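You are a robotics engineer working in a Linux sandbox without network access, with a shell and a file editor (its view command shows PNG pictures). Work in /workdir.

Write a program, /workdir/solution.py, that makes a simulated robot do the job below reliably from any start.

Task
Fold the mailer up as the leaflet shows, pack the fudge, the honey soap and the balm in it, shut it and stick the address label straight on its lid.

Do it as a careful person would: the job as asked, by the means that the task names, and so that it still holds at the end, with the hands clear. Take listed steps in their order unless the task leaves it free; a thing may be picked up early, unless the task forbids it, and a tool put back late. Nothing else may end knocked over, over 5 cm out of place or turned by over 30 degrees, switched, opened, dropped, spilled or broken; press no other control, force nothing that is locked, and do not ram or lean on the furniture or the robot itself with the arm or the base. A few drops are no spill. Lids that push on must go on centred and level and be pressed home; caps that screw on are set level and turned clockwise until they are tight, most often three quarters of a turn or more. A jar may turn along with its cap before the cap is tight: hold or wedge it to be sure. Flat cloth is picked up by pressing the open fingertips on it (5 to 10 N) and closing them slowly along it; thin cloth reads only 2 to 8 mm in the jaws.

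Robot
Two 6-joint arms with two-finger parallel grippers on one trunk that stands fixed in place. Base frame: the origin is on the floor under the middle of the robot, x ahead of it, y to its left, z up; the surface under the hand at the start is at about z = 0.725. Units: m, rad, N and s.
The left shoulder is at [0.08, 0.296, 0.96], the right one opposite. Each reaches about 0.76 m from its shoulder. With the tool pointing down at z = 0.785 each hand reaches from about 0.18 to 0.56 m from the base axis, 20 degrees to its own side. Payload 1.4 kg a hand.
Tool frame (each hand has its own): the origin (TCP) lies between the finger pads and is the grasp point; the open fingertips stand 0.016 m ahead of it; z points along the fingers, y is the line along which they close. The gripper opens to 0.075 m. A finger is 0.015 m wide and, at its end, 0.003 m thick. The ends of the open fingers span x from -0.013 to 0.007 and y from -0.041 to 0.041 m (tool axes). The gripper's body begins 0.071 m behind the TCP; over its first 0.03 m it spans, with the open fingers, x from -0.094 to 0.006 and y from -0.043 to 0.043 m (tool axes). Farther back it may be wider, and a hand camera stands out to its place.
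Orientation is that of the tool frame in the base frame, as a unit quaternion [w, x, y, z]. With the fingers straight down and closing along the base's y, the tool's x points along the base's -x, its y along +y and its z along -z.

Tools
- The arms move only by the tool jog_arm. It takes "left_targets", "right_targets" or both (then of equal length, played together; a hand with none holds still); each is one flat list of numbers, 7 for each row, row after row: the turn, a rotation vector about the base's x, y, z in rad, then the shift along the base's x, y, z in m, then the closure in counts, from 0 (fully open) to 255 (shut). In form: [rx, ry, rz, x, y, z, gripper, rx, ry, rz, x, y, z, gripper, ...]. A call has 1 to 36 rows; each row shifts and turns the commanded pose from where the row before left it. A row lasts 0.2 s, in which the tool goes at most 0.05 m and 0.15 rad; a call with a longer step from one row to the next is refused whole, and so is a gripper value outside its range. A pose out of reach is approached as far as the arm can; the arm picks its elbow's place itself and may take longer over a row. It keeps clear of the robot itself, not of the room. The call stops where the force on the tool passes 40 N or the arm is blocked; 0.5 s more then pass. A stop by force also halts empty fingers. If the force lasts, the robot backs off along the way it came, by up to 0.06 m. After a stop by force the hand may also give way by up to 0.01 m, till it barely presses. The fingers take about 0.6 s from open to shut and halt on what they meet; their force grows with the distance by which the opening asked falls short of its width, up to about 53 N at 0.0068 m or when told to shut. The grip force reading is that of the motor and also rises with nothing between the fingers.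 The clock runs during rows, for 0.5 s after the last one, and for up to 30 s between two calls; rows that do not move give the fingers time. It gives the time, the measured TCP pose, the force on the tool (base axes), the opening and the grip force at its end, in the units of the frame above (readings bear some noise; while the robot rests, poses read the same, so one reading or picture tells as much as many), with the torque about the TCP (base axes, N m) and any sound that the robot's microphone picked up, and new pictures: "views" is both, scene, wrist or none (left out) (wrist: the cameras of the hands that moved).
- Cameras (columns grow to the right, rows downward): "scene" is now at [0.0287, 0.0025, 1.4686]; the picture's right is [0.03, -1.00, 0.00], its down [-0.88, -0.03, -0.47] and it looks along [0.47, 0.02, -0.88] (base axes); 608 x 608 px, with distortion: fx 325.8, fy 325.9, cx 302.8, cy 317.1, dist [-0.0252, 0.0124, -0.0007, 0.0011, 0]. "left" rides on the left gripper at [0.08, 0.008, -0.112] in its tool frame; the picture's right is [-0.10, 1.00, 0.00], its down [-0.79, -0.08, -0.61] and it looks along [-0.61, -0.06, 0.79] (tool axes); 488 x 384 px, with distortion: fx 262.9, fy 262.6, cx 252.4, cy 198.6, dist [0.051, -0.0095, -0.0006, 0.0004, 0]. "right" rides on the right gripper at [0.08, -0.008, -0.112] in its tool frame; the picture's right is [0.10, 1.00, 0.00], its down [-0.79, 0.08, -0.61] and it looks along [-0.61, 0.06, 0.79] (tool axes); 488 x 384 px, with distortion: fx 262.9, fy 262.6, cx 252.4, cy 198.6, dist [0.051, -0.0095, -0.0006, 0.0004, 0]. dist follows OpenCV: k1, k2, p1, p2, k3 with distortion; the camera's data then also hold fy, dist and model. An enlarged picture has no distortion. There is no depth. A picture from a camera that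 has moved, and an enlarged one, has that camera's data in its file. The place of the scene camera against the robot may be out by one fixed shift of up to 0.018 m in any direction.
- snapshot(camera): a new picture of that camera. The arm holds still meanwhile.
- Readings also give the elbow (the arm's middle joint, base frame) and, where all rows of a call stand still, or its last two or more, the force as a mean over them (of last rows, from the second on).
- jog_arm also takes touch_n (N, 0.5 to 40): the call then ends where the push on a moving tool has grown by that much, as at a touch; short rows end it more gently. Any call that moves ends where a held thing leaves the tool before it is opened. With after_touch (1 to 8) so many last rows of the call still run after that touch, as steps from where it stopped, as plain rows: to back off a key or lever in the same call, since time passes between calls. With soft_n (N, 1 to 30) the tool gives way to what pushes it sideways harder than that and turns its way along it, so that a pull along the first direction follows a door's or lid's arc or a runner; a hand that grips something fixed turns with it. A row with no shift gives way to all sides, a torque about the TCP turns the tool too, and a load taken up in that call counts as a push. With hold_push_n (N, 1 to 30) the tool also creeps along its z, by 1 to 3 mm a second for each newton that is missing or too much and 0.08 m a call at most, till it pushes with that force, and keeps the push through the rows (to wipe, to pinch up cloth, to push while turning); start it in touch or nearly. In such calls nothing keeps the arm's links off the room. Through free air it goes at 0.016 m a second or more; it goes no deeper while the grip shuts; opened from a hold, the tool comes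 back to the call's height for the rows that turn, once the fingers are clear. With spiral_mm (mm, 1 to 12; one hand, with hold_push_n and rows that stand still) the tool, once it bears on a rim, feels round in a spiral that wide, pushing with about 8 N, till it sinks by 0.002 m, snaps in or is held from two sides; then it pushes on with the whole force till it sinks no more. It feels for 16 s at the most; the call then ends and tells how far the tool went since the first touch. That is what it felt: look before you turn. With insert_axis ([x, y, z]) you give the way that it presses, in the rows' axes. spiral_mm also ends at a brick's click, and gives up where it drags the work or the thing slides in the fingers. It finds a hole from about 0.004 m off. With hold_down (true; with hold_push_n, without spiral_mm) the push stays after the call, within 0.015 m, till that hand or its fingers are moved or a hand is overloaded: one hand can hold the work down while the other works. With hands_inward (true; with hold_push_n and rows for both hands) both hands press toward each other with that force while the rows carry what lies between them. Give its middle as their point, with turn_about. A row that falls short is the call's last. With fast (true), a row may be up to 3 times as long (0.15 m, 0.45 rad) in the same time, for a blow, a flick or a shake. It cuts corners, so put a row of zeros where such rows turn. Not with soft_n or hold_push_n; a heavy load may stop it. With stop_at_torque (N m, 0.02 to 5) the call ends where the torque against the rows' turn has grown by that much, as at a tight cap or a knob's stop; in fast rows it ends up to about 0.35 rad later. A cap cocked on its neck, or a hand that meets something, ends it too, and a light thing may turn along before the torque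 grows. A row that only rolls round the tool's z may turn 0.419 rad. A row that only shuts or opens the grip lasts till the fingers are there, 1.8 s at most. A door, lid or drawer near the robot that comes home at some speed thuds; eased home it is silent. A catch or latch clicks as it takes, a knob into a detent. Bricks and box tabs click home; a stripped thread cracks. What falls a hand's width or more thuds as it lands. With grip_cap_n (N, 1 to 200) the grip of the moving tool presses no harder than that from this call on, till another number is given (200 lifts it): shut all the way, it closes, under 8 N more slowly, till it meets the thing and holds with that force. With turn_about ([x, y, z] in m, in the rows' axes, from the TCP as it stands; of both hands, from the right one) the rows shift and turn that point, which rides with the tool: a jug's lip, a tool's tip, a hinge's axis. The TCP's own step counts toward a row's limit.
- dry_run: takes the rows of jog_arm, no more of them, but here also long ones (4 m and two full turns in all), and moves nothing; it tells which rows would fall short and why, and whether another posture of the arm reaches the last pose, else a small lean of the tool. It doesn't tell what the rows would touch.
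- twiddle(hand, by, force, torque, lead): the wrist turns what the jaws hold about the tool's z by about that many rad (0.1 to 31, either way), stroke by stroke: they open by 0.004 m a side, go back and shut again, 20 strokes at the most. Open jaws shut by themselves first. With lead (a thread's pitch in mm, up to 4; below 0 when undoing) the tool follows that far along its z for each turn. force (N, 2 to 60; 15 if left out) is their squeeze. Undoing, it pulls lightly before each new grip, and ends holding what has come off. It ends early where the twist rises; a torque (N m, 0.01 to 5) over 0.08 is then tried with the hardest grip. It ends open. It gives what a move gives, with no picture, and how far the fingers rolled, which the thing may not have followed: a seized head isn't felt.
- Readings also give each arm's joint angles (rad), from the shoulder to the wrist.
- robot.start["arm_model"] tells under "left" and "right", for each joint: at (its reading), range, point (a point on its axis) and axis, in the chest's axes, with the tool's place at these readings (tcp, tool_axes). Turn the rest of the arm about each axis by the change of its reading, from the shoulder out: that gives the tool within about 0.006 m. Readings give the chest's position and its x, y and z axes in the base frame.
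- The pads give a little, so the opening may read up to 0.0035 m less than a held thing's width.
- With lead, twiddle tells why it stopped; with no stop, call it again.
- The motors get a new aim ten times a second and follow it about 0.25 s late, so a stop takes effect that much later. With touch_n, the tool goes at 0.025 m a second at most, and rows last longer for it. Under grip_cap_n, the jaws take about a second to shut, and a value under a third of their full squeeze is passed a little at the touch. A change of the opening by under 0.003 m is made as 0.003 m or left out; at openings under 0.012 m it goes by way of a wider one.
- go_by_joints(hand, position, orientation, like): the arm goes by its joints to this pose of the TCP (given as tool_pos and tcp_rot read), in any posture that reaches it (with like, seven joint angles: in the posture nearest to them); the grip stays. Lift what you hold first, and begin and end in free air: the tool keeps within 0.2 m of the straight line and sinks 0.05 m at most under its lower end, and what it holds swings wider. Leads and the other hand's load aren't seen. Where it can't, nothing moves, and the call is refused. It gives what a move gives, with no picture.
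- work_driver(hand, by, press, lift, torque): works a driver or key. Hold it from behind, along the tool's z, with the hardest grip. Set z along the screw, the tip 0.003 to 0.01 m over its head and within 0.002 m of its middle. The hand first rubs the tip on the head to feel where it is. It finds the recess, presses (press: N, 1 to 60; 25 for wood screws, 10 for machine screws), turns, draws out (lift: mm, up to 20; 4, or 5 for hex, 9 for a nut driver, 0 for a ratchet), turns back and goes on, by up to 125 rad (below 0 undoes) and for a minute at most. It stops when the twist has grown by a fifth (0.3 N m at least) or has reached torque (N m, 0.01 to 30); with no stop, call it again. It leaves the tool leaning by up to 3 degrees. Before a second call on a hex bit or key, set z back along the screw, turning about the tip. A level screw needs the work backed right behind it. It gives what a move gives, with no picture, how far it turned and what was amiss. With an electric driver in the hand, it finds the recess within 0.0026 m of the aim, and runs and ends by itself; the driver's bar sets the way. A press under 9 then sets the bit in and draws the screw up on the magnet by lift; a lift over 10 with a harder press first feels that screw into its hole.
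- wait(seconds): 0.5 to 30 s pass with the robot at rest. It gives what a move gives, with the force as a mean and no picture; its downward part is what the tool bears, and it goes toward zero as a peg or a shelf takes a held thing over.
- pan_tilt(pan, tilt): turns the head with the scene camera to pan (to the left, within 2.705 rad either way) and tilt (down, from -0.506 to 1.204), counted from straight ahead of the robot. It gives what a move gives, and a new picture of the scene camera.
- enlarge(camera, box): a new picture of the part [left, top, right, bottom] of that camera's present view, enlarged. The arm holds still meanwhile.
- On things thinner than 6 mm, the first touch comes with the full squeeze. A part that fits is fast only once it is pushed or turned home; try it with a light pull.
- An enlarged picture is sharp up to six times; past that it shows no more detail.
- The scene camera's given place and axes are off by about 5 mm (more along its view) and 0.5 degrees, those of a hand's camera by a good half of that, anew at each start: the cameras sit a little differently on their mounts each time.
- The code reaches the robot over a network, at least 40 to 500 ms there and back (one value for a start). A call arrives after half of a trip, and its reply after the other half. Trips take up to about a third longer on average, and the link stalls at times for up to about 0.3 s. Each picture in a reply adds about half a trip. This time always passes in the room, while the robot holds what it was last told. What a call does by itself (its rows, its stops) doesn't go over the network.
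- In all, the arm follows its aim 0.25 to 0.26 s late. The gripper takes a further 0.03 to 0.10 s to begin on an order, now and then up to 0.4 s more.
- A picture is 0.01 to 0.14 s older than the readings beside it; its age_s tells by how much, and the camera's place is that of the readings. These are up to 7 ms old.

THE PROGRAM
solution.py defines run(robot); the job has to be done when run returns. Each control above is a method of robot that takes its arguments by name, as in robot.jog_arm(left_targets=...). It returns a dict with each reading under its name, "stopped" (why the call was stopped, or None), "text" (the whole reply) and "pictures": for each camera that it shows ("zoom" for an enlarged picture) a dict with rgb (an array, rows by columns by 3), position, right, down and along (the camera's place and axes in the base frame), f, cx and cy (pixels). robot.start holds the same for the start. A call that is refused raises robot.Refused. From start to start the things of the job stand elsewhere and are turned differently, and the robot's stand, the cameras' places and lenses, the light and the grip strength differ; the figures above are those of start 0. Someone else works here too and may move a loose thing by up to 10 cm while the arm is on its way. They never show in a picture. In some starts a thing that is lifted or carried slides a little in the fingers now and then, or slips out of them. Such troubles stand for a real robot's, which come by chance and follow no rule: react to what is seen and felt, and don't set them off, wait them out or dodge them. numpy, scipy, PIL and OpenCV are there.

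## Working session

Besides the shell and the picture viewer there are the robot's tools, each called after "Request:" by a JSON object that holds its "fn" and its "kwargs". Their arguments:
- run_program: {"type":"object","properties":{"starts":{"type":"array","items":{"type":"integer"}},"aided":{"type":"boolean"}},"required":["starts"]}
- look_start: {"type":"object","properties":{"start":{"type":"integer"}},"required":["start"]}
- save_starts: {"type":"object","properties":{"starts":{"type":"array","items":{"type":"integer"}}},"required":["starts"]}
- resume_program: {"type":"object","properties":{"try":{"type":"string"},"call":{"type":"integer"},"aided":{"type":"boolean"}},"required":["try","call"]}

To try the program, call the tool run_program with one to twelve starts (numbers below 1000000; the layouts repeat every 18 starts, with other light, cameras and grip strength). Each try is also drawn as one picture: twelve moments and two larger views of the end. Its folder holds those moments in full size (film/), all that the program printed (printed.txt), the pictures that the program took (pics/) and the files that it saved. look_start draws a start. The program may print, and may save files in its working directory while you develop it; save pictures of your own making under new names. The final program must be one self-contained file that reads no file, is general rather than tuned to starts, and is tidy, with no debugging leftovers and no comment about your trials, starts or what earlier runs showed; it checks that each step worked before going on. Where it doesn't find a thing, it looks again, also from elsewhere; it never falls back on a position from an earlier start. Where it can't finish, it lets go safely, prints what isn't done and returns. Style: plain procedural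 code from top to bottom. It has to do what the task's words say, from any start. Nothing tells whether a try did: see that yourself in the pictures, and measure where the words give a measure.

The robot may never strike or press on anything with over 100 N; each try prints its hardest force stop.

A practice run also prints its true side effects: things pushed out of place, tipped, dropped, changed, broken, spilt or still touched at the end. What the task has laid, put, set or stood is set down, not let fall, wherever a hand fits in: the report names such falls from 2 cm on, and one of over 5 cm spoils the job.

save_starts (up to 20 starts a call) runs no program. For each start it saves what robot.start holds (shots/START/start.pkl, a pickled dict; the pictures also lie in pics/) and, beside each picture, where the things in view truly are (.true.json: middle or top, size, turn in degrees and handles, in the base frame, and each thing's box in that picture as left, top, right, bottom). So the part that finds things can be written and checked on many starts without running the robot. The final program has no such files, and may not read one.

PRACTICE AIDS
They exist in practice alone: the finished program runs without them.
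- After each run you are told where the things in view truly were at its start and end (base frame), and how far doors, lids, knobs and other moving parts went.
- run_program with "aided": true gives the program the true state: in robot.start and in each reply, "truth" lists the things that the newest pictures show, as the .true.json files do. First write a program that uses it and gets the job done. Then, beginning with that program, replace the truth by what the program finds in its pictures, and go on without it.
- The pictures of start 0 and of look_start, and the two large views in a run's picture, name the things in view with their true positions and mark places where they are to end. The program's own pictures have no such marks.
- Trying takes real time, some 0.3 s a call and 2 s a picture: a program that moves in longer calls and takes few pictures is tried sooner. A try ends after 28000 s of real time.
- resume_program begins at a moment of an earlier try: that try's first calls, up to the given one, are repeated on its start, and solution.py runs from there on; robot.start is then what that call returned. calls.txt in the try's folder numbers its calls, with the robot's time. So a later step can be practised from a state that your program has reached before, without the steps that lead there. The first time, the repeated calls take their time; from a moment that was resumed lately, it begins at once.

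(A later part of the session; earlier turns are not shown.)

```bash
cd /workdir && cat src/10_base.py src/20_arm.py src/95_job.py
```

```text
"""Fold a roll-end mailer, pack it, shut it and label it.

Poses are 4x4 matrices. Lengths are in millimetres and angles in degrees, except at the robot's interface.
The mailer's frame lies under the middle of its floor: u towards the lid, v to the left, w up.
"""
import itertools
import re

import cv2
import numpy as np
from scipy.ndimage import map_coordinates
from scipy.spatial import cKDTree

SIDES = ("left", "right")
SIGN = {"left": 1, "right": -1}
OTHER = {"left": "right", "right": "left"}
TABLE = 725.0
TIP = 16.0
OPEN = 75.0
JOINTS = [0, 1, 3, 4, 5, 6]
STIFFNESS = np.array([500, 500, 350, 18, 13, 11.0])
X, Y, Z = np.eye(3)
S = {}


class Failed(Exception):
    """A step did not work."""


def expect(condition, complaint):
    if not condition:
        raise Failed(complaint)


# ---------------------------------------------------------------- geometry

def vec(*a):
    return np.array(a, float)


def unit(v):
    v = np.asarray(v, float)
    return v / np.linalg.norm(v, axis=-1, keepdims=True)


def rodrigues(w):
    return cv2.Rodrigues(np.asarray(w, float))[0]


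def rotvec(R):
    w = 0.5 * vec(R[2, 1] - R[1, 2], R[0, 2] - R[2, 0], R[1, 0] - R[0, 1])
    s, c = np.linalg.norm(w), 0.5 * (R[0, 0] + R[1, 1] + R[2, 2] - 1)
    if s < 1e-6:
        return w if c > 0 else cv2.Rodrigues(np.ascontiguousarray(R[:3, :3]))[0].ravel()
    return w * np.arctan2(s, c) / s


def pose(R=None, p=(0, 0, 0)):
    T = np.eye(4)
    if R is not None:
        T[:3, :3] = R[:3, :3]
    T[:3, 3] = p
    return T


def shift(*p):
    return pose(None, p if len(p) == 3 else p[0])


def turn(axis, degrees, about=(0, 0, 0)):
    R = rodrigues(unit(axis) * np.radians(degrees))
    return pose(R, about - R @ np.asarray(about, float))


def twist(x):
    return pose(rodrigues(x[:3]), x[3:6])


def inv(T):
    return pose(T[:3, :3].T, -T[:3, :3].T @ T[:3, 3])


def apply(T, points):
    return np.asarray(points, float) @ T[:3, :3].T + T[:3, 3]


def squared_up(R):
    u, _, vt = np.linalg.svd(np.asarray(R, float))
    return u @ vt


def blend(A, B, s):
    R = rodrigues(s * rotvec(B[:3, :3] @ A[:3, :3].T)) @ A[:3, :3]
    return pose(R, A[:3, 3] + s * (B[:3, 3] - A[:3, 3]))


def gap(A, B):
    """Distance (mm) and angle (degrees) between two poses."""
    return np.linalg.norm(A[:3, 3] - B[:3, 3]), np.degrees(np.linalg.norm(rotvec(A[:3, :3] @ B[:3, :3].T)))


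def heading(T):
    return np.degrees(np.arctan2(T[1, 0], T[0, 0]))


def wrap(degrees, period=360.0):
    return (degrees + period / 2) % period - period / 2


def hand(p, yaw=0.0, pitch=0.0, roll=0.0):
    """Pose of the fingertips at p. With no angles they point down and the hand's camera is on the -x side.

    yaw turns the hand about the vertical, pitch swings the tips away from the camera's side,
    roll swings them to the hand's left.
    """
    down = pose(np.diag([-1.0, 1.0, -1.0]))
    return shift(p) @ turn(Z, yaw) @ turn(Y, -pitch) @ turn(X, roll) @ down


def gauss_newton(residuals, x, steps, rounds=6):
    """Least squares with numeric derivatives; returns the solution and its normal matrix."""
    x = np.array(x, float)
    for _ in range(rounds):
        r = residuals(x)
        J = np.stack([(residuals(x + d) - r) / s for d, s in zip(np.diag(steps), steps)], 1)
        x -= np.linalg.solve(J.T @ J, J.T @ r)
    return x, J.T @ J


def up(height, T):
    return shift(0, 0, height) @ T


# ---------------------------------------------------------------- arms

def read_arm(start, side):
    """Kinematic model of an arm. Its tool point is the middle of the fingertips."""
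    m = start["arm_model"][side]
    chest = 1e3 * np.array(start["chest position"])
    tcp = pose(squared_up(np.array(m["tool_axes"]).T), 1e3 * np.array(m["tcp"]) + chest)
    arm = {"at": np.array(m["at"])[JOINTS], "range": np.array(m["range"])[JOINTS],
           "point": 1e3 * np.array(m["point"])[JOINTS] + chest, "axis": unit(np.array(m["axis"])[JOINTS]),
           "tip": tcp @ shift(0, 0, TIP), "error": np.zeros(18), "views": [], "width": OPEN, "lost": False, "load": []}
    arm["eye"] = inv(arm["tip"]) @ given_camera(start["pictures"][side])
    arm["aim"] = np.array(start[side + "_joint angles"])[JOINTS]
    arm["sent"] = read_tcp(start, side)
    return arm


def read_tcp(reply, side):
    w, *v = reply[side + "_tcp_rot"]
    n = np.linalg.norm(v)
    return pose(rodrigues(np.array(v) / n * 2 * np.arctan2(n, w)), 1e3 * np.array(reply[side + "_tool_pos"]))


def chain(arm, q):
    """Fingertip pose, joint points and joint axes of the nominal arm."""
    R, t, points, axes = np.eye(3), np.zeros(3), [], []
    for point, axis, angle in zip(arm["point"], arm["axis"], q - arm["at"]):
        points.append(R @ point + t)
        axes.append(R @ axis)
        R = R @ rodrigues(axis * angle)
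        t = points[-1] - R @ point
    return pose(R, t) @ arm["tip"], np.array(points), np.array(axes)


def mount(arm, error):
    return shift(arm["point"][0]) @ twist(error[6:12]) @ shift(-arm["point"][0])


def true_tip(arm, q, error=None):
    error = arm["error"] if error is None else error
    return mount(arm, error) @ chain(arm, q + error[:6])[0]


def true_eye(arm, q, error=None):
    error = arm["error"] if error is None else error
    return true_tip(arm, q, error) @ arm["eye"] @ twist(error[12:])


def solve(arm, T, q=None):
    """Joint readings that truly bring the fingertips to T, and how far (mm) they fall short."""
    offset = arm["error"][:6]
    goal = inv(mount(arm, arm["error"])) @ T
    q = np.array(arm["aim"] if q is None else q)
    low, high = arm["range"].T + [[0.02], [-0.02]]
    for _ in range(40):
        now, points, axes = chain(arm, q + offset)
        e = np.r_[goal[:3, 3] - now[:3, 3], 150 * rotvec(goal[:3, :3] @ now[:3, :3].T)]
        if np.linalg.norm(e) < 0.02:
            break
        J = np.vstack([np.cross(axes, now[:3, 3] - points).T, 150 * axes.T])
        step = J.T @ np.linalg.solve(J @ J.T + 25 * np.eye(6), e)
        q = np.clip(q + step * min(1, 0.4 / np.abs(step).max()), low, high)
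    return q, np.linalg.norm(e)


def joints(side):
    return np.array(S["reply"][side + "_joint angles"])[JOINTS] if S["robot"] else S[side]["aim"]


def tip(side):
    """Where the fingertips truly are."""
    return true_tip(S[side], joints(side))


def aim(side):
    """Where the fingertips were last told to be."""
    return true_tip(S[side], S[side]["aim"])


def opening(side):
    return 1e3 * S["reply"][side + "_gripper_width"]


def force(side):
    return np.array(S["reply"][side + "_contact_force"])


def posture(side, T):
    """Joint readings for a pose, in the arm's usual posture; None where it is out of reach."""
    q, short = solve(S[side], T, S[side]["at"])
    return q if short < 0.5 else None


def place_and_width(item, place, width):
    """A path's items are poses (reached in a straight line), joint readings, openings, or pairs of a place and an opening."""
    return item if isinstance(item, tuple) else (place, item) if np.isscalar(item) else (item, width)


def waypoints(side, path, speed):
    """Cuts a path into rows of joint readings and opening, beginning with the present ones."""
    arm = S[side]
    T, width, q = aim(side), arm["width"], arm["aim"]
    rows = [np.r_[q, width]]
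    for item in path:
        place, goal_width = place_and_width(item, T, width)
        by_joints, start = place.ndim == 1, q
        goal = true_tip(arm, place) if by_joints else place
        far, angle = gap(T, goal)
        if by_joints:
            passed = [true_tip(arm, start + s * (place - start)) for s in np.linspace(0, 1, 9)]
            far, angle = 8 * np.max([gap(A, B) for A, B in zip(passed, passed[1:])], 0)
        count = max(1, int(np.ceil(max(far / (0.2 * speed), angle / min(8.0, 0.2 * speed), abs(goal_width - width) / 25) - 1e-3)))
        for s in np.arange(1, count + 1) / count:
            q, short = (start + s * (place - start), 0) if by_joints else solve(arm, blend(T, goal, s), q)
            expect(short < 8, f"the {side} hand cannot reach {np.round(goal[:3, 3])}")
            rows.append(np.r_[q, width + (goal_width - width) * s])
        T, width = goal, goal_width
    return np.array(rows)


def targets(side, rows):
    """The robot's relative rows for these joint readings and openings."""
    arm, flat = S[side], []
    for row in rows:
        T = chain(arm, row[:6])[0] @ shift(0, 0, -TIP)
        w, d = rotvec(T[:3, :3] @ arm["sent"][:3, :3].T), (T[:3, 3] - arm["sent"][:3, 3]) / 1e3
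        w, d = w * min(1, 0.149 / (np.linalg.norm(w) + 1e-9)), d * min(1, 0.0498 / (np.linalg.norm(d) + 1e-9))
        arm["sent"] = pose(rodrigues(w) @ arm["sent"][:3, :3], arm["sent"][:3, 3] + 1e3 * d)
        arm["aim"], arm["width"] = row[:6], row[6]
        flat += [*map(float, w), *map(float, d), float(np.clip(255 * (1 - row[6] / OPEN), 0, 255))]
    return flat


def move(paths, speed=150.0, settle=0, **options):
    """Plays a path for one hand or both ({side: path}); the shorter one is stretched to end with the other.

    A call that is cut short leaves the robot's command where the hand is. Where that came only from easing a pinch, the rest is played on.
    """
    if not S["robot"]:
        return mime(paths)
    plans = {side: waypoints(side, paths.get(side, ()), speed) for side in SIDES}
    count = max(len(rows) for rows in plans.values()) - 1
    shares = np.r_[np.arange(1, count + 1) / count, np.ones(settle)]
    plans = {side: np.stack([np.interp(shares, np.linspace(0, 1, len(rows)), column) for column in rows.T], 1) for side, rows in plans.items()}
    moving, first, stops = list(paths), 0, 0
    while (left := len(shares) - first) > 0:
        size = int(np.ceil(left / np.ceil(left / 36)))
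        reply = S["reply"] = S["robot"].jog_arm(**options, **{side + "_targets": targets(side, plans[side][first:first + size]) for side in moving})
        S["clicks"] += reply["text"].count("click")
        if reply["stopped"]:
            row = re.search(r"row (\d+)", reply["stopped"])
            moving, size, stops = SIDES, int(row[1]) - 1 if row else size - 1, stops + 1
        if reply["stopped"] or any("out of reach" in key for key in reply):
            for side in moving:
                S[side].update(aim=joints(side), sent=chain(S[side], joints(side))[0] @ shift(0, 0, -TIP), lost=True)
        if reply["stopped"]:
            expect("left the tool" in reply["stopped"] and stops < 3 and not S["left"]["load"], reply["stopped"])
        first += size


def go(side, *path, **options):
    move({side: path}, **options)


def pause(seconds):
    if S["robot"]:
        S["reply"] = S["robot"].wait(seconds=seconds)


# ---------------------------------------------------------------- the job

def back_wall_steps():
    if S["angles"].get("back", 0) < 25:
        bend_wing()
        lift_lid()
    else:
        hold_floor()
    raise_back_wall()


def right_ear_steps():
    take_handle("left")
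    for wall in ("front", "back"):
        fold_ear("right", wall)
    park("right")
    leave_handle("left")


def left_side_steps():
    take_handle("right")
    for wall in ("front", "back"):
        fold_ear("left", wall)
    straighten_back_wall("left")
    raise_side("left")
    roll_side("left")


def right_side_steps():
    take_side_wall("left", 8)
    raise_side("right")
    roll_side("right")
    S["firm"] |= {"front", "back"}
    S["angles"].update(front=90.0, back=90.0)


def tray_steps():
    raise_front_wall()
    right_ear_steps()
    left_side_steps()
    right_side_steps()


def tuck_steps():
    take_side_wall("left", 30)
    fold_tuck("right")
    leave_handle("left")


def wing_steps(side):
    take_side_wall(OTHER[side], 30)
    fold_wing(side)
    leave_handle(OTHER[side])


def lid_steps():
    hold_by_rim("left")
    shut_lid("right")


def get_ready():
    """Chooses where to fold, clears that room and drags the blank there."""
    goods = {name: S["things"].pop(name) for name in GOODS}
    first = best_place(back_wall_steps, vec(315, -14, 3))
    second = best_place(tray_steps, vec(375, 11, 0), angles={"back": 80.0, "lid": -25.0, "left wing": 28.0})
    S["things"].update(goods)
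    S["places"], far = (first, second), gap(S["box"], first)[0]
    S["sweep"] = cKDTree(np.vstack([mailer_points(blend(A, B, s), {}) for A, B in ((S["box"], first), (first, second)) for s in (0.25, 0.5, 0.75, 1)]))
    for name in sorted(GOODS, key=lambda name: -S["seen"][name][1, 3]):
        if in_the_way(S["things"][name]):
            set_aside(name)
    bring(first)
    if far > 60:
        for side in SIDES:
            calibrate(side, VIEWS[1::2])


def arranged(steps, *usual):
    arrange(steps, vec(*usual))
    steps()


JOB = [
    ("calibrate", lambda: [calibrate(side, VIEWS) for side in SIDES]),
    ("ready", get_ready),
    ("back", back_wall_steps),
    ("second", lambda: bring(S["places"][1])),
    ("front", raise_front_wall),
    ("rears", right_ear_steps),
    ("lside", left_side_steps),
    ("rside", right_side_steps),
    ("topack", lambda: arrange(over_tray, vec(392, 15, 0))),
    ("fudge", lambda: pack("fudge")),
    ("soap", lambda: pack("soap")),
    ("balm", lambda: pack("balm")),
    ("tuck", lambda: arranged(tuck_steps, 392, 12, 0)),
    ("rwing", lambda: arranged(lambda: wing_steps("right"), 356, 42, 0)),
    ("lwing", lambda: arranged(lambda: wing_steps("left"), 368, -18, 0)),
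    ("shut", lambda: arranged(lid_steps, 368, -18, 0)),
    ("label", lambda: lay_label(take_label())),
]
```

```bash
cd /workdir && cat src/48_route.py src/50_start.py
```

```text
# ---------------------------------------------------------------- keeping clear of things

BODY = np.array([(86, 0, -135, 20), *[(x, y, -86, 12) for x in (-4, -33, -62, -90) for y in (-43, 0, 43)], (-44, 0, -125, 31),
                 (-44, 0, -152, 31), (-44, 0, -180, 31), (-82, 0, -110, 15), (15, 0, -138, 8), (50, 0, -136, 8)], float)
FINGER = np.array([(1, 2, -5, 6), (-5, 3, -19, 11), (-3, 5, -38, 10), (-25, 5, -40, 13), (-4, 9, -60, 12), (-28, 9, -60, 14), (-52, 9, -64, 14)], float)
DETOURS = sorted(itertools.product((0, -70, -140), (0, 70, 140, -70), (0, 60, 120, 200)), key=np.linalg.norm)


def bulk(side, q, width):
    """Middles and radii of balls that fill camera, hand, fingers, load, wrist and forearm, in this order."""
    T, points, axes = chain(S[side], q)
    finger = FINGER + (0, width / 2, 0, 0)
    balls = np.vstack([BODY, finger, finger * (1, -1, 1, 1), *S[side]["load"]])
    wrist = apply(T, (-44, 0, -183)) - 45 * axes[4]
    arm = [wrist, (wrist + points[3]) / 2, *np.linspace(points[3], points[2], 6)]
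    return np.vstack([apply(T, balls[:, :3]), arm]), np.r_[balls[:, 3], [39] * len(arm)]


def ease(side, q):
    """How comfortable a posture is: the least of the degrees left in the joints and the millimetres to the robot and the table."""
    low, high = S[side]["range"].T
    p, r = bulk(side, q, 0.0)
    _, points, _ = chain(S[side], q)
    margins = r + np.r_[26, [10] * (len(p) - 9), [0] * 8]
    trunk = np.hypot(np.maximum(p[:, 0] - 151, 0), np.maximum(np.abs(p[:, 2] - 827) - 20, 0))
    column = np.vstack([np.linspace(points[0] * (1, 1, 0) + 850 * Z, points[1], 5), np.linspace(points[1], points[2], 8)])
    own = np.linalg.norm(p[:-6, None] - column, axis=2).min(1) - margins[:-6] - 40
    table = (p[:, 2] - r)[np.r_[:len(BODY), -8:0]].min() - TABLE - 3
    return min(np.degrees(np.minimum(q - low, high - q)).min(), (trunk - margins).min(), own.min(), table)


def leeway(side, T):
    q = posture(side, T)
    return -100.0 if q is None else ease(side, q)


def block(T, length, width, height):
    """Points that fill a block standing on T."""
    return apply(T, list(itertools.product(*(np.linspace(a, b, int((b - a) / 14) + 2) for a, b in
                                             ((-length / 2, length / 2), (-width / 2, width / 2), (0, height))))))


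def panel_points(outline):
    grid = itertools.product(*(np.arange(a + 7, b, 14) for a, b in zip(outline.min(0), outline.max(0))))
    inner = [(u, v, CARD / 2) for u, v in grid if cv2.pointPolygonTest(outline.astype(np.float32), (float(u), float(v)), False) > 0]
    return np.vstack([*inner, rim_samples(outline, 9.0)[0]] if inner else [rim_samples(outline, 9.0)[0]])


SHEETS = {name: panel_points(panel[3]) for name, panel in PANELS.items()}


def mailer_points(box, angles):
    return np.vstack([apply(box @ panel_pose(name, angles), SHEETS[name]) for name in PANELS])


def room(side, q, width, tree):
    """How far (mm) the arm keeps from these obstacles."""
    arm = S[side]
    p, r = bulk(side, q + arm["error"][:6], width)
    return (tree.query(apply(mount(arm, arm["error"]), p))[0] - r).min()


def apart(side, q, width):
    """How far (mm) the arm keeps from the other one."""
    other = OTHER[side]
    (p, r), (p2, r2) = bulk(side, q, width), bulk(other, S[other]["aim"], S[other]["width"])
    return (np.linalg.norm(p[:, None] - p2, axis=2) - r[:, None] - r2).min()


def route(side, goal, width):
    """Postures that lead to the goal posture clear of everything, by the smallest detour that does."""
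    arm, tree = S[side], cKDTree(np.vstack([mailer_points(S["box"], S["angles"]), *S["things"].values()]))

    def margin(q):
        return min(room(side, q, width, tree), apart(side, q, width) - 5, ease(side, q) + 18, true_tip(arm, q)[2, 3] - TABLE)

    def worst(stops, bar):
        least = np.inf
        for a, b in zip(stops, stops[1:]):
            for s in np.linspace(0, 1, int(np.abs(b - a).max() / 0.05) + 3)[1:]:
                least = min(least, margin(a + s * (b - a)))
                if least < bar:
                    return least
        return least

    wanted, best = min(22, margin(arm["aim"]) - 3, margin(goal) - 3), (-np.inf, None)
    for (x, y, z), shares in itertools.product(DETOURS, ((0.5,), (0, 1), (0.75,), (0.25,))):
        by = [arm["aim"] + s * (goal - arm["aim"]) for s in shares]
        stops = [solve(arm, shift(x, SIGN[side] * y, z) @ true_tip(arm, q), q)[0] for q in by] + [goal]
        best = max(best, (worst([arm["aim"], *stops], best[0]), stops), key=lambda found: found[0])
        if best[0] >= wanted:
            break
    if (x, y, z) != (0, 0, 0): print("   detour", side, (x, y, z), shares, round(best[0]), round(wanted))  #D
    expect(best[0] >= min(0, wanted - 5), f"the {side} hand finds no free way")
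    return best[1]


def travel(goals, width=None):
    """Takes each hand ({side: pose}) through free air. After a stop, the robot is told the goal outright as well."""
    for side, goal in goals.items():
        arm, q = S[side], posture(side, goal)
        expect(q is not None, f"the {side} hand cannot reach {np.round(goal[:3, 3])}")
        wide = arm["width"] if width is None else width
        if np.abs(q - arm["aim"]).max() > 0.002 or wide != arm["width"]:
            stops = route(side, q, max(wide, arm["width"])) if S["robot"] else [q]
            go(side, *[(stop, wide) for stop in stops], speed=220, settle=1)
        if arm["lost"] and S["robot"]:
            T = chain(arm, q)[0] @ shift(0, 0, -TIP)
            w = rotvec(T)
            half = np.linalg.norm(w) / 2
            S["reply"] = S["robot"].go_by_joints(hand=side, position=(T[:3, 3] / 1e3).tolist(), like=np.insert(q, 2, 0.0).tolist(),
                                                 orientation=np.r_[np.cos(half), np.sin(half) * unit(w)].tolist())
            arm.update(aim=q, sent=T, lost=False)


def park_pose(side):
    return hand((300, SIGN[side] * 480, 980), yaw=SIGN[side] * 20)


def park(*sides):
    travel({side: park_pose(side) for side in sides})


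# ---------------------------------------------------------------- rehearsing steps, to choose where to do them

def on_top(point):
    """How far inside the table's edge a point lies."""
    return cv2.pointPolygonTest(S["table"], (float(point[0]), float(point[1])), True)


def cramp(margin, wanted):
    S["strain"] += max(0.0, wanted - margin) ** 2 / wanted
    if DEBUG and margin < wanted - 1: S["why"].append((round(max(0.0, wanted - margin) ** 2 / wanted), [f.name for f in traceback.extract_stack()[-5:-1]], wanted, round(margin)))  #D
    expect(S["strain"] < S["bar"], "too cramped")


def mime(paths):
    """Takes the hands along their paths in thought only."""
    for side, path in paths.items():
        arm = S[side]
        for item in path:
            place, arm["width"] = place_and_width(item, arm["aim"], arm["width"])
            arm["aim"], short = (place, 0.0) if place.ndim == 1 else solve(arm, place)
            cramp(ease(side, arm["aim"]) - short, 6)
            cramp(room(side, arm["aim"], arm["width"], S["tree"]), 15)
            cramp(apart(side, arm["aim"], arm["width"]) + S["closeness"], 15)
            if (p := aim(side)[:3, 3])[2] < TABLE + 8:
                cramp(on_top(p), 12)


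def mind(box):
    """Checks, in a rehearsal, that the mailer would lie on the table and clear of other things."""
    if not S["robot"]:
        cramp(4 * S["tree"].query(mailer_points(box, S["angles"]), distance_upper_bound=20)[0].min(), 60)
        cramp(min(on_top(p) for p in apply(box, [(-30, -90, 0), (-30, 90, 0)])), 10)


def rehearse(steps, bar=np.inf, **state):
    """How cramped these steps would be from the present state with these changes (0 is best), and the creases after them."""
    real = dict(S)
    S.update({side: dict(S[side]) for side in SIDES}, robot=None, strain=0.0, bar=bar, closeness=25 * bool(state), **state)
    S.update(angles=dict(S["angles"]), firm=set(S["firm"]), things=dict(S["things"]), tree=cKDTree(np.vstack([*S["things"].values(), 0 * X])))
    S["why"] = WHY; WHY.clear()  #D
    try:
        if state:
            mind(S["box"])
        steps()
    except Failed as why:
        S["strain"] = np.inf
        WHY.append((999, str(why)))  #D
    result = S["strain"], S["angles"]
    S.clear()
    S.update(real)
    return result


def least_cramped(choices, steps):
    """The choice with which steps(choice) is least cramped; of nearly equal ones, the earliest."""
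    best = (np.inf, choices[0])
    for choice in choices:
        best = min(best, (rehearse(lambda: steps(choice), best[0] - 0.5)[0], choice), key=lambda found: found[0])
        if best[0] < 0.5:
            break
    return best[1]


def lying(x, y, yaw):
    return shift(x, y, TABLE) @ turn(Z, yaw)


def best_place(steps, usual, **state):
    """The place for the mailer where these steps are least cramped, looked for round a usual one (x, y, yaw)."""
    usual = usual + np.r_[(S["left"]["error"][9:11] + S["right"]["error"][9:11]) / 2, 0]
    costs = {}

    def cost(offset):
        if offset not in costs:
            extra = np.linalg.norm(np.multiply(offset, (0.06, 0.03, 0.25)))
            costs[offset] = extra + rehearse(steps, min(costs.values(), default=np.inf) - extra, box=lying(*usual + offset), **state)[0]
        return costs[offset]

    best = min(itertools.product((0, -32, 32), (0, 48, 96), (0, -16)), key=cost)
    for step in (2, 1):
        moves = [s * step * d for d in np.diag((8, 12, 4)) for s in (1, -1)]
        while cost(better := min((tuple(best + d) for d in moves), key=cost)) < cost(best):
            best = better
    if DEBUG: print("  place", steps.__name__, usual + best, round(cost(best), 1), len(costs), rehearse(steps, box=lying(*usual + best), **state) and sorted(WHY, reverse=True)[:4])  #D
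    return lying(*usual + best)


# ---------------------------------------------------------------- getting ready

def find(name):
    """Looks for a thing on the table, if need be with the nearer arm elsewhere and the head turned, and notes the room it takes."""
    side = "right" if name == "label" else "left"
    T = spot_thing(snapshot("scene"), name)
    for x, y, z, pan in ((180, 600, 1060, 0.3), (430, 330, 1130, -0.2), (330, 250, 1000, 0.5)):
        if T is None:
            travel({side: hand((x, SIGN[side] * y, z), SIGN[side] * 30, 25)})
            T = spot_thing(turned_head(SIGN[side] * pan), name)
            turned_head(0)
    expect(T is not None, f"the {name} was not found")
    quality, closer = fit_thing(close_up(apply(T, shape_of(name)), 20), name, T, (4, 2, 1, 0.4))
    T = closer if quality > 0.5 else T
    if name == "label":
        T = T @ turn(Z, wrap(heading(T), 180) - heading(T))
        S["things"].update(feeder=block(T @ shift(39, 0, 0), 116, 120, 75), label=block(T @ shift(-30, 0, 66), 25, 60, 9))
    else:
        S["things"][name] = block(T, *GOODS[name][:2], 18)
    S["seen"][name] = T
    print("   found", name, T[:2, 3], round(heading(T)), round(quality, 2))  #D
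    return T


def turned_head(pan):
    S["reply"] = S["robot"].pan_tilt(pan=S["head"][0] + pan, tilt=S["head"][1])
    return view_of(S["reply"]["pictures"]["scene"], "scene")


def begin(robot):
    """Parks the arms and finds everything. The flat blank sets the frame in which all is measured."""
    S.update(robot=robot, reply=robot.start, head=robot.start["head pan, tilt"], scene=np.eye(4), angles={}, firm=set(), things={}, seen={},
             clicks=0, done=[], **{side: read_arm(robot.start, side) for side in SIDES})
    move({side: [(park_pose(side), 0.0)] for side in SIDES}, speed=220)
    for _ in range(3):
        S["overview"] = snapshot("scene")
        S["box"] = search_blank(S["overview"])
        if S["box"] is not None:
            view = close_up(apply(S["box"], edge_points(RIM)[0]), 15)
            if found := locate_camera(view, S["box"], (20, 12, 8, 5, 3, 3)):
                break
    else:
        raise Failed("the flat mailer was not found")
    S["scene"], S["overview"]["pose"] = found[0] @ inv(view["pose"]), found[0]
    survey_table(S["overview"])
    for name in THINGS:
        find(name)


VIEWS = [(0, 0, 0), (-60, 0, 0), (-110, 0, 0), (-90, 0, 35), (-40, -30, 0), (0, 0, -45), (0, 30, 0), (0, 0, 40), (50, 0, -35), (70, 0, 0),
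         (40, -25, 0), (0, 15, -20)]


def calibrate(side, views):
    """Looks at the flat blank from these yaws, pitches and rolls, to learn where the hand truly is."""
    arm, sign = S[side], SIGN[side]
    tree = cKDTree(np.vstack(list(S["things"].values())))
    for yaw, pitch, roll in views:
        eye = hand((0, 0, 0), sign * yaw, pitch, sign * roll) @ arm["eye"]
        for (u, v), far in itertools.product(((20, 30), (110, 40), (0, 110), (-30, 0)), (260, 300, 220, 340)):
            T = pose(eye, apply(S["box"], (u, sign * v, 0)) - far * eye[:3, :3] @ unit((0, -0.25, 1))) @ inv(arm["eye"])
            q = posture(side, T) if T[2, 3] > TABLE + 100 else None
            if q is not None and ease(side, q) > 4 and room(side, q, 0.0, tree) > 35:
                travel({side: T}, 0.0)
                view = snapshot(side)
                if found := locate_camera(view, S["box"]):
                    arm["views"].append((view["joints"], *found))
                    sizes = fit_arm(side)
                break
    print(side, len(arm["views"]), np.round(sizes, 1), np.round(np.degrees(arm["error"][:9]), 2), np.round(arm["error"][9:12], 1), np.round(arm["error"][15:], 1))  #D
    park(side)
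    expect(len(arm["views"]) >= 4, f"the {side} hand's camera did not make out the mailer")
```

```bash
cd /workdir && cat src/60_handling.py
```

```text
# ---------------------------------------------------------------- ways of handling card

FINGERS = np.array([(x, y * np.interp(h, (0, 15, 28, 42, 58), (3, 5, 8, 13, 19)), -h) for h in range(0, 60, 2) for y in (-1, 1)
                    for x in np.linspace(7, -4 - 0.97 * h, 8)])


def on(name, angle, point):
    """Where a point given on the flat blank lies in the mailer's frame, when its panel is folded by this angle."""
    return apply(panel_pose(name, {**S["angles"], name: angle}), point)


def from_side(side, p, behind, above, spin=0.0):
    """The hand reaching in to p from its own side, its wrist swung by these angles towards the lid and upwards."""
    sign = SIGN[side]
    return S["box"] @ hand(p, -sign * behind, 0, -sign * (90 - above)) @ turn(Z, sign * spin)


def touching(name, angle, point, T):
    """The shut hand, turned as T, with its tips at a point of a folded panel and backed off till it only touches the outside."""
    panel = S["box"] @ panel_pose(name, {**S["angles"], name: angle})
    T = pose(T, apply(panel, (*point, CARD / 2)))
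    p = apply(inv(panel) @ T, FINGERS)
    outline = PANELS[name][3].astype(np.float32)
    over = np.array([cv2.pointPolygonTest(outline, (float(u), float(v)), False) >= 0 for u, v, _ in p])
    return shift(-panel[:3, 2] * np.max(p[over, 2])) @ T


def reached(side, T):
    q, short = solve(S[side], T, joints(side))
    expect(short < 8, f"the {side} hand cannot reach {np.round(T[:3, 3])}")
    return q


def expect_grip(side, width, slack, what):
    if S["robot"]:
        expect(abs(opening(side) - width) < slack, f"the {side} hand does not hold the {what} (it is {opening(side):.1f} mm open)")


def lead(side, T, width=None, steady=False, **options):
    """Goes to a pose against a load, ahead of it by as much as the soft joints are now behind.

    With steady, the other hand, which holds the mailer, makes up for what it has given way.
    """
    other = OTHER[side]
    paths = {side: [(reached(side, T) + S[side]["aim"] - joints(side), S[side]["width"] if width is None else width)]}
    if steady:
        paths[other] = [S[other]["aim"] + S["steady"]["joints"] - joints(other)]
    move(paths, **{"speed": 80, **options})


def relax(side, *path):
    """Takes the load off both hands after a steadied push."""
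    move({side: path, OTHER[side]: [S["steady"]["aim"]] * len(path)}, speed=60)


def loaded(side, T, push, point=(0, 0, 0)):
    """Joint aims that make the soft arm rest at T while a point of the hand pushes with this force (N)."""
    q = reached(side, T)
    now, points, axes = chain(S[side], q)
    return q + np.cross(axes, (apply(now, point) - points) / 1e3) @ push / STIFFNESS


def bear_down(side, spot, load, aside=0.0):
    """From a place without load just above a spot, presses down on it with about this force, and with another aside."""
    if not S["robot"]:
        return go(side, spot)
    free = force(side)[2]
    go(side, loaded(side, up(-load / 12, spot), aside - 0.8 * load * Z), speed=40, settle=2)
    for _ in range(4):
        missing = load - (force(side)[2] - free)
        if abs(missing) < 1.5 + 0.1 * load:
            break
        go(side, up(-np.clip(missing / 4, -2, 3), aim(side)), speed=20, settle=2)


def hold(side, spot, load, aside=0.0):
    """Presses the shut fingers on a spot of the mailer, which follows them as far as they slide."""
    travel({side: up(80, spot)}, 0.0)
    go(side, up(6, spot), settle=1)
    bear_down(side, spot, load, aside)
    S["box"] = shift((tip(side) - spot)[:3, 3] * (1, 1, 0)) @ S["box"]


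def ease_off(*sides, rise=60):
    """Lets the arms' springs relax and lifts the hands."""
    move({side: [up(2, tip(side)), up(10, tip(side))] for side in sides}, speed=50)
    move({side: [up(rise, aim(side))] for side in sides}, speed=200)


def drag(goal, spots):
    """Slides the mailer over the table under the fingertips, set down at these spots (u, v, yaw and pitch of a left hand)."""
    spots = {side: S["box"] @ hand((u, SIGN[side] * v, CARD), SIGN[side] * yaw, pitch) for side, (u, v, yaw, pitch) in spots.items()}
    travel({side: up(90, spot) for side, spot in spots.items()}, 0.0)
    move({side: [up(6, spot)] for side, spot in spots.items()}, settle=1)
    for side, spot in spots.items():
        bear_down(side, spot, 9)
    ends = {side: goal @ inv(S["box"]) @ tip(side) for side in spots}
    for _ in range(3 if S["robot"] else 1):
        move({side: [shift((end - tip(side))[:3, 3] * (1, 1, 0)) @ aim(side)] for side, end in ends.items()}, speed=60, settle=1)
    ease_off(*spots)
    S["box"] = blend(S["box"], goal, 0.85)


def bring(goal):
    """Drags the mailer to a place, round whatever stands in its way."""
    def sweep(via):
        for A, B in ((S["box"], via), (via, goal)):
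            for s in (0.2, 0.4, 0.6, 0.8):
                mind(blend(A, B, s))

    yaws = (-90, -75) if S["angles"] else (0, -45, -90, 45)
    choices = list(itertools.product((-5,) if S["angles"] else (30, -30), (125, 175, 70), yaws, (14, 0, 30)))
    for _ in range(6):
        far, angle = gap(S["box"], goal)
        if far < 8 and angle < 3:
            return
        vias = [goal] + [via for via in (pose(goal, S["box"][:3, 3]), pose(S["box"], goal[:3, 3])) if angle > 8 and far > 20]
        via, spots = min(vias, key=lambda via: rehearse(lambda: sweep(via))[0] + 10 * (via is not goal)), {}
        for side in SIDES:
            spots[side] = least_cramped(choices, lambda spot: drag(via, {**spots, side: spot}))
        print("  drag", spots, via is goal, rehearse(lambda: sweep(via))[0], rehearse(lambda: drag(via, spots))[0])  #D
        drag(via, spots)
        park(*SIDES)
        look_at_mailer()
        show(); truth()  #D
    raise Failed("the mailer did not slide where it should")


def take_handle(side):
    """Pinches the raised front wall, stands it upright and holds the mailer down by it."""
    def grip(angle):
        return S["box"] @ turn(Y, angle - 90, (-56.5, 0, CARD / 2)) @ hand((-56.5, SIGN[side] * 38, 27), -SIGN[side] * 90, 33)

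    G = grip(S["angles"]["front"])
    travel({side: up(40, G @ shift(0, 0, -45))}, 36.0)
    go(side, G @ shift(0, 0, -45), G, speed=100, settle=1)
    go(side, 0.0, settle=3, grip_cap_n=200)
    expect_grip(side, 4, 3, "front wall")
    go(side, grip(90), speed=40, settle=1)
    S["angles"]["front"] = 90.0
    bear_down(side, grip(90), 10)
    look_at_mailer()
    S["handle"] = inv(S["box"]) @ tip(side)
    st("handle", side); show()  #D


def pinch_side_wall(side, pitch):
    G = S["box"] @ hand((-33, SIGN[side] * 88.5, 42) if pitch > 20 else (-22, SIGN[side] * 88.5, 34), 0, pitch)
    travel({side: up(100, G)}, 34.0)
    go(side, G, speed=100, settle=1)
    go(side, 0.0, settle=3, grip_cap_n=25)
    expect_grip(side, 9.5, 3.5, "side wall")
    return G


def take_side_wall(side, pitch):
    """Holds the mailer down by a finished side wall."""
    bear_down(side, pinch_side_wall(side, pitch), 12)
    look_at_mailer()
    S["handle"] = inv(S["box"]) @ tip(side)
    S["steady"] = {"joints": joints(side), "aim": S[side]["aim"]}
    st("wall", side); show()  #D


def leave_handle(side):
    go(side, tip(side), speed=40)
    go(side, 28.0, settle=1, grip_cap_n=200)
    go(side, up(100, aim(side)), speed=150)
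    park(side)
    look_at_mailer()


def carry_tray(side, pitch, goal):
    G = pinch_side_wall(side, pitch)
    end = goal @ inv(S["box"]) @ G
    go(side, up(8, G), up(8, end), end, speed=80, settle=1)
    S["box"] = goal
    leave_handle(side)


def arrange(steps, usual):
    """Moves the tray by a side wall to where the steps are less cramped, if that is worth while."""
    goal = best_place(steps, usual)
    for _ in range(2):
        if rehearse(steps, box=S["box"])[0] > rehearse(steps, box=goal)[0] + 3:
            ways = list(itertools.product(SIDES, (30, 22) if "tuck" in S["firm"] else (30, 8)))
            carry_tray(*least_cramped(ways, lambda way: carry_tray(*way, goal)), goal)
            show(); truth()  #D


def retreat():
    """Lets go gently and takes both hands away. A good that is still held goes back where it came from."""
    if S["left"]["load"] and opening("left") > 40:
        go("left", pose(tip("left"), (*tip("left")[:2, 3], TABLE + 110)))
        travel({"left": up(40, S["picked"])})
        go("left", S["picked"], speed=60, settle=1)
    S["left"]["load"] = []
    away = [side for side in SIDES if gap(tip(side), park_pose(side))[0] > 30]
    for side in away:
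        go(side, tip(side), speed=40)
        go(side, min(OPEN, opening(side) + 18) if opening(side) > 0.2 else 0.0, grip_cap_n=200, settle=1)
        q = solve(S[side], aim(side) @ shift(0, 0, -35))[0]
        go(side, q, solve(S[side], up(60, true_tip(S[side], q)), q)[0], speed=80)
    park(*SIDES)
```

```bash
cd /workdir && cat src/70_fold.py
```

```text
# ---------------------------------------------------------------- folding

def wing_stroke():
    """The shut fingertips slide over the table against the left wing's edge, push on it and lift it."""
    def pusher(angle, w, push=0.0, short=0.0):
        a, before = np.radians((angle, start))
        T = S["box"] @ hand((186, 84 + short + 54 * np.cos(a), w + 54 * (np.sin(a) - np.sin(before))), 0, 5, -12)
        return loaded("left", T, -push * S["box"][:3, 1]) if push else T

    start = max(0.0, S["angles"].get("left wing", 0.0))
    travel({"left": pusher(start, 70, short=8)}, 0.0)
    go("left", pusher(start, 6, short=8), settle=1)
    bear_down("left", pusher(start, 0, short=8), 6)
    w = apply(inv(S["box"]), aim("left")[:3, 3])[2]
    go("left", *[pusher(start, w + rise, push) for push, rise in ((1, 3), (3.5, 3), (3.5, 3), (3.5, -1), (13, 0))], speed=25, settle=1)
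    st("in", "left")  #D
    go("left", *[pusher(start, w + rise, 13) for rise in (2, 4, 6)],
       *[pusher(start + (72 - start) * s, w + 6, push) for s, push in zip(np.arange(1, 9) / 8, (13, 13, 13, 13, 10, 7, 5, 4))], speed=30)
    pause(3)
    st("bent", "left")  #D
    go("left", pusher(50, w + 20, short=10), pusher(0, 110, short=30), speed=100)


def bend_wing():
    """Bends the left wing up from the flat blank, so that it can be pinched."""
    hold("right", S["box"] @ hand((160, -10, CARD), 40, 32), 25, 5 * S["box"][:3, 1])
    for _ in range(5):
        wing_stroke()
        S["angles"]["left wing"] = S["angles"].get("left wing", 0.0) + (20 if S["robot"] else 35)
        look_at_mailer(**{"left wing": 30})
        show()  #D
        if S["angles"]["left wing"] > 28:
            break
    ease_off("right")
    park(*SIDES)
    look_at_mailer()
    show(); truth()  #D
    expect(S["angles"]["left wing"] > 18, "the wing did not bend")


def hold_floor():
    hold("right", S["box"] @ hand((-32, -5, CARD), 90, 17, -17), 22)


def lift_lid():
    """Pinches the bent wing and swings lid and back wall up by it."""
    def grip(back, lid, wing):
        flat = hand((184, 116, CARD / 2), 0, 0, -90)
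        return S["box"] @ panel_pose("left wing", {"back": back, "lid": lid, "left wing": wing}) @ flat

    wing = S["angles"]["left wing"]
    travel({"left": grip(0, 0, wing) @ shift(0, 0, -70)}, 22.0)
    go("left", grip(0, 0, wing), speed=100, settle=1)
    st("around", "left", "right")  #D
    go("left", 0.0, settle=3, grip_cap_n=200)
    expect_grip("left", 4, 3, "wing")
    hold_floor()
    st("pinched", "left")  #D
    for angles in ((15, 0, wing), (35, 0, 35), (55, -5, 25), (72, -15, 15), (88, -27, 5)):
        lead("left", grip(*angles))
        st(angles, "left", "right")  #D
    pause(2)
    go("left", grip(70, -15, 10), grip(50, -5, 15), speed=100)
    go("left", 30.0, settle=1)
    go("left", aim("left") @ shift(0, 0, -50))
    S["angles"].update({"back": 48.0, "lid": -5.0, "left wing": 15.0})
    look_at_mailer({"back": 0.1, "lid": 0.1}, back=15, lid=10)
    show(); truth()  #D
    expect(S["angles"]["back"] > 25, "the back wall did not lift")


def raise_back_wall():
    """Pushes the half-raised back wall far over from outside, so that it springs back to about upright."""
    def pusher(angle, r, v, behind, above):
        return from_side("left", on("back", angle, (56.5 + r, v, -5)), behind, above)

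    now = S["angles"]["back"] - 6
    go("left", (pusher(now, 70, 165, 12, 18), 0.0), pusher(now, 70, 74, 12, 18), settle=1)
    st("behind", "left")  #D
    for angle, r, behind, above in ((70, 60, 12, 18), (88, 55, 10, 20), (102, 53, 10, 25), (114, 52, 10, 30), (126, 52, 8, 35),
                                    (137, 52, 6, 38), (146, 52, 4, 40), (154, 52, 4, 40), (156, 52, 4, 40)):
        lead("left", pusher(angle, r, 74, behind, above))
        st(angle, "left")  #D
    pause(6)
    go("left", *[pusher(angle, 53, v, 10, above) for angle, v, above in ((110, 74, 30), (75, 74, 18), (75, 170, 18))], speed=80)
    ease_off("right")
    go("left", up(100, aim("left")))
    park(*SIDES)
    S["angles"].update(back=80.0, lid=-25.0)
    look_at_mailer({"back": 50.0, "lid": -10.0}, back=10, lid=20)
    show(); truth()  #D
    expect(S["angles"]["back"] > 64, "the back wall does not stand")


def raise_front_wall():
    """Rocks the mailer back by its lid, sets a fingertip under the front wall and pushes that far over."""
    def rocker(angle):
        a, b = apply(turn(Y, angle, (57, 0, 0)) @ panel_pose("lid", S["angles"]), [(119, 20, 4.5), (229, 20, 4.5)])
        return S["box"] @ hand(a + (b - a) * (126 - a[0]) / (b[0] - a[0]), -45, 30)

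    def pusher(u, w, lean):
        return S["box"] @ hand((u, -25, w), 90, 10, -lean)

    def pushing(angle):
        lean = np.interp(angle, (20, 70, 150), (22, 30, 48))
        face = np.radians(lean - 8)
        u, _, w = on("front", angle, (-103.5, 0, -3))
        if angle < 70:
            u, _, w = on("front", angle, (-118.7, 0, 0)) + 18 * vec(np.sin(face), 0, -np.cos(face)) - 4.5 * X
        return pusher(u, max(w, 5), lean)

    travel({"right": pusher(-140, 60, 12), "left": shift(-30, 0, 30) @ rocker(0)}, 0.0)
    go("left", rocker(-2), settle=1)
    for angle in (8, 16, 22, 27):
        lead("left", rocker(angle), speed=50, settle=1)
    mind(S["box"] @ turn(Y, 27, (57, 0, 0)))
    go("right", pusher(-135, 14, 15), pusher(-104, 8, 22), speed=80, settle=1)
    bear_down("right", pusher(-104, 0, 22), 5)
    st("under", "right", "left")  #D
    go("left", shift(-30, 0, 70) @ aim("left"), speed=60)
    spot = S["box"] @ hand((10, -15, CARD), -90, 22)
    travel({"left": up(100, spot)})
    go("left", up(22, spot), up(12, spot), speed=80, settle=1)
    bear_down("left", spot, 22)
    S["angles"].update(front=20.0, back=S["angles"]["back"] - 8)
    look_at_mailer(front=15)
    st("held", "right", "left"); show()  #D
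    for angle in (30, 42, 55, 72, 88, 102, 115, 127, 137, 145, 150, 152):
        lead("right", pushing(angle))
        st(angle, "right")  #D
    pause(6)
    go("right", pushing(120), pushing(90), pushing(72), shift(-15, 0, 80) @ pushing(72), speed=80)
    ease_off("left")
    park(*SIDES)
    S["angles"]["front"] = 82.0
    look_at_mailer({"front": 0.1}, {"front": 40.0})
    show(); truth()  #D
    expect(S["angles"]["front"] > 60, "the front wall does not stand")


EAR_WAYS = {  # the ear's angle, then yaw, pitch and roll of the left hand that pushes it
    "front": ((-15, -85, 30, 15), (10, -70, 40, 5), (40, -45, 45, -10), (70, -20, 40, -25), (95, 0, 30, -35), (120, 0, 22, -42),
              (138, 0, 18, -45), (153, 0, 15, -45)),
    "back": ((-25, -10, 20, -45), (10, -20, 35, -35), (40, -30, 45, -30), (70, -30, 45, -30), (95, -30, 45, -30), (120, -30, 45, -30),
             (138, -30, 45, -30), (153, -30, 45, -30))}


def fold_ear(side, wall):
    """Pushes an ear far in with the fingertips, so that it springs back to a right angle."""
    name, sign = f"{side} {wall} ear", SIGN[side]
    point = (-86 if wall == "front" else 86, sign * 130)
    way = [touching(name, angle, point, S["box"] @ hand((0, 0, 0), sign * yaw, pitch, sign * roll))
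           for angle, yaw, pitch, roll in EAR_WAYS[wall]]
    outside = shift(S["box"][:3, 1] * sign * 30) @ way[0]
    travel({side: up(70, outside)}, 0.0)
    go(side, outside, way[0], speed=100, settle=1)
    for T in way[1:]:
        lead(side, T)
    pause(4)
    st("ear", side)  #D
    go(side, way[5], way[4], way[3], up(70, way[3]), speed=100)
    S["angles"][name] = 88.0


def straighten_back_wall(side):
    """Nudges the back wall upright, where its crease's friction holds it."""
    def pusher(angle, v=74):
        return from_side(side, on("back", angle, (103, SIGN[side] * v, -5)), -10, 20)

    travel({side: up(40, pusher(58, 170))}, 0.0)
    go(side, pusher(58, 150), pusher(58), speed=100, settle=1)
    for angle in (78, 90, 93):
        lead(side, pusher(angle), settle=1)
    go(side, pusher(72), pusher(72, 170), up(80, pusher(72, 170)), speed=100)
    S["angles"]["back"] = 82.0


def straddling(side, outer, top, inner, r, low, u, pitch):
    """The open hand with one fingertip on the outer wall and one on the inner wall, folded by these angles; also its opening."""
    sign, angles = SIGN[side], {"left outer": outer, "left top": top, "left inner": inner}
    a = apply(panel_pose("left inner", angles), (0, 163.1 + r, -0.5))[1:]
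    b = apply(panel_pose("left outer", angles), (0, 93.4 + low, -0.5))[1:]
    (v, w), (dv, dw) = (a + b) / 2, a - b
    lean = 90 - np.degrees(np.arctan2(-dv, dw))
    return S["box"] @ shift(u, sign * v, w) @ turn(X, -sign * lean) @ hand((0, 0, 0), 0, pitch), np.clip(np.hypot(dv, dw), 13, OPEN)


def raise_side(side):
    """Tilts the mailer by its front wall, sets the fingertips under the side wall and stands that up."""
    sign, other = SIGN[side], OTHER[side]

    def tilted(angle):
        return turn(X, sign * angle, (0, -sign * 93, 0))

    def under(tilt, angle, above, r=112, below=0):
        a = np.radians(angle)
        p = apply(tilted(tilt), (-15, sign * (93.4 + r * np.cos(a)), 1.5 + r * np.sin(a))) - below * Z
        return from_side(side, p, -8, above)

    go(other, tip(other), S["box"] @ tilted(24) @ S["handle"], speed=50, settle=1)
    st("tilted", other)  #D
    travel({side: up(60, under(24, 0, 22, 170, 25))}, 0.0)
    go(side, under(24, 0, 22, 170, 25), under(24, 0, 22, 112, 25), under(24, 0, 20, 112, 8), speed=100, settle=1)
    st("under", side); photo("under")  #D
    move({other: [S["box"] @ tilted(12) @ S["handle"], up(2, S["box"] @ S["handle"])],
          side: [under(12, 28, 18), under(0, 55, 16)]}, speed=40, settle=1)
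    bear_down(other, S["box"] @ S["handle"], 12)
    st("lowered", side, other)  #D
    for angle in (62, 72):
        lead(side, under(0, angle, 15))
    S["angles"].update({f"{side} outer": 67.0, f"{side} top": 7.0, f"{side} inner": 7.0})
    look_at_mailer()
    st("raised", side, other); show()  #D


def roll_side(side):
    """Rolls the inner wall over the ears between the two fingertips, then presses the wall down till its tabs click."""
    clicks = S["clicks"]
    for state in ((88, 20, 16, 44, 38, -10, 10), (91, 42, 20, 46, 40, 5, 22), (91, 55, 38, 46, 34, 18, 33), (91, 68, 50, 46, 28, 28, 42),
                  (91, 78, 66, 46, 25, 33, 47), (91, 77, 86, 46, 22, 33, 49), (90, 72, 102, 46, 21, 31, 51)):
        lead(side, *straddling(side, *state), speed=60, settle=1)
        st(state[:3], side)  #D
    leave_handle(OTHER[side])
    if S["robot"]:
        press_home(side)
    go(side, aim(side) @ shift(0, 0, -60), up(60, aim(side) @ shift(0, 0, -70)), speed=100)
    park(side)
    S["angles"].update({f"{side} {name}": 90.0 for name in ("outer", "top", "inner")}, front=88.0, back=88.0)
    look_at_mailer()
    show(); truth(); print("clicks", S["clicks"] - clicks)  #D
    expect(S["clicks"] > clicks or not S["robot"], f"the {side} tabs did not click home")
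    S["firm"] |= {f"{side} {name}" for name in ("outer", "top", "inner", "front ear", "back ear")}


def press_home(side):
    """Squeezes the rolled wall together, then holds it lightly while the palm presses on its top."""
    go(side, tip(side), speed=30)
    for cap in (10, 25, 50):
        go(side, 0.0, grip_cap_n=cap, settle=4)
        st(("squeezed", cap), side)  #D
        if opening(side) < 11.5:
            break
    go(side, 0.0, grip_cap_n=3, settle=2)
    spot, free = tip(side), force(side)[2]
    for k in range(1, 12):
        go(side, up(-2.0 * k, true_tip(S[side], loaded(side, spot, -min(2.0 * k, 14) * Z, (6, 0, -75)))), speed=20, settle=1)
        st(k, side)  #D
        if force(side)[2] - free > 27:
            break
    go(side, up(3, tip(side)), speed=30)
    go(side, 30.0, grip_cap_n=200, settle=1)


def across(p, pitch, side, outward=33):
    """The hand at p with one finger ahead of the other, leaning towards the robot."""
    return S["box"] @ shift(p) @ turn(Y, -pitch) @ turn(X, -SIGN[side] * outward) @ hand((0, 0, 0), SIGN[side] * -90)


def on_lid(name, point, **angles):
    return apply(panel_pose(name, {**S["angles"], **angles}), point)


def fold_tuck(side):
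    """Pinches the tuck flap and bends it forward, then pushes it on past a right angle with one finger."""
    def at(lid, tuck, r, w=CARD / 2):
        return on_lid("tuck", (228.6 + r, SIGN[side] * 35, w), lid=lid, tuck=tuck)

    def pushing(lid, tuck):
        return across(at(lid, tuck, 46, 0), 50, side) @ shift(0, -SIGN[side] * 20, 0)

    back, lid, tuck = (S["angles"].get(name, 0.0) for name in ("back", "lid", "tuck"))
    G = across(at(lid, tuck, 32), max(15.0, back + lid + tuck - 90), side)
    travel({side: G @ shift(0, 0, -60)}, 60.0)
    go(side, G, speed=100, settle=1)
    st("around", side)  #D
    go(side, 0.0, settle=3, grip_cap_n=200)
    expect_grip(side, 5, 4, "tuck flap")
    st("pinched", side)  #D
    for lid, tuck in ((-26, 45), (-26, 65), (-28, 88)):
        lead(side, across(at(lid, tuck, 35), back + lid + tuck - 90, side))
        st(tuck, side)  #D
    go(side, (across(at(-26, 80, 35, -4), 50, side) @ shift(0, -SIGN[side] * 20, 0), 40.0), pushing(-22, 74), speed=60)
    st("open", side)  #D
    for tuck in (90, 104, 116, 124):
        lead(side, pushing(-20, tuck), settle=1)
        st(tuck, side)  #D
    pause(4)
    go(side, pushing(-20, 95), pushing(-20, 65), pushing(-20, 65) @ shift(0, 0, -60), speed=80)
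    park(side)
    S["angles"].update(lid=-20.0, tuck=78.0)
    S["firm"].add("tuck")
    look_at_mailer(lid=15)
    show(); truth()  #D


def fold_wing(side):
    """One finger pushes the wing round, the other ends behind the lid, and they squeeze it far over."""
    sign = SIGN[side]

    def funnel(angle, ahead, above, lid, slack=0.0):
        a, b = np.radians((angle, ahead))
        v, n = 39 * np.cos(a) + 2 * np.sin(a), 39 * np.sin(a) - 2 * np.cos(a)
        width = 56.0 if angle < 100 else slack + (n + 1.5) * np.cos(b) - (v - 1.5) * np.sin(b)
        T = S["box"] @ panel_pose("lid", {**S["angles"], "lid": lid}) @ shift(179, sign * (82.1 + v), CARD / 2 + n)
        return T @ turn(X, sign * ahead) @ hand((0, 0, 0), -sign * above, 0, -sign * 90) @ shift(0, sign * width / 2, 0), float(width)

    behind = funnel(-30, 25, 38, S["angles"]["lid"])[0]
    travel({side: up(40, behind @ shift(0, 0, -60))}, 56.0)
    go(side, behind @ shift(0, 0, -60), behind, speed=100, settle=1)
    st("behind", side)  #D
    for state in ((15, 25, 38, -10), (40, 25, 35, -6), (65, 25, 30, -6), (90, 22, 20, -11), (112, 14, 12, -13, 13), (130, 8, 6, -13, 4),
                  (145, 5, 6, -13), (158, 5, 6, -13), (162, 5, 6, -13)):
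        lead(side, *funnel(*state), steady=True, settle=1)
        st(state, side)  #D
    expect_grip(side, 19, 4, "wing against the lid")
    pause(4)
    relax(side, funnel(130, 8, 6, -13, 5), funnel(105, 16, 12, -13, 13), funnel(80, 25, 25, -13))
    go(side, up(40, aim(side) @ shift(0, 0, -70)))
    park(side)
    S["angles"].update({f"{side} wing": 93.0, "lid": -15.0})
    look_at_mailer({f"{side} wing": 30.0}, {f"{side} wing": 60.0}, lid=15)
    show(); truth()  #D
    expect(S["angles"][f"{side} wing"] > 82, f"the {side} wing is not folded")
```

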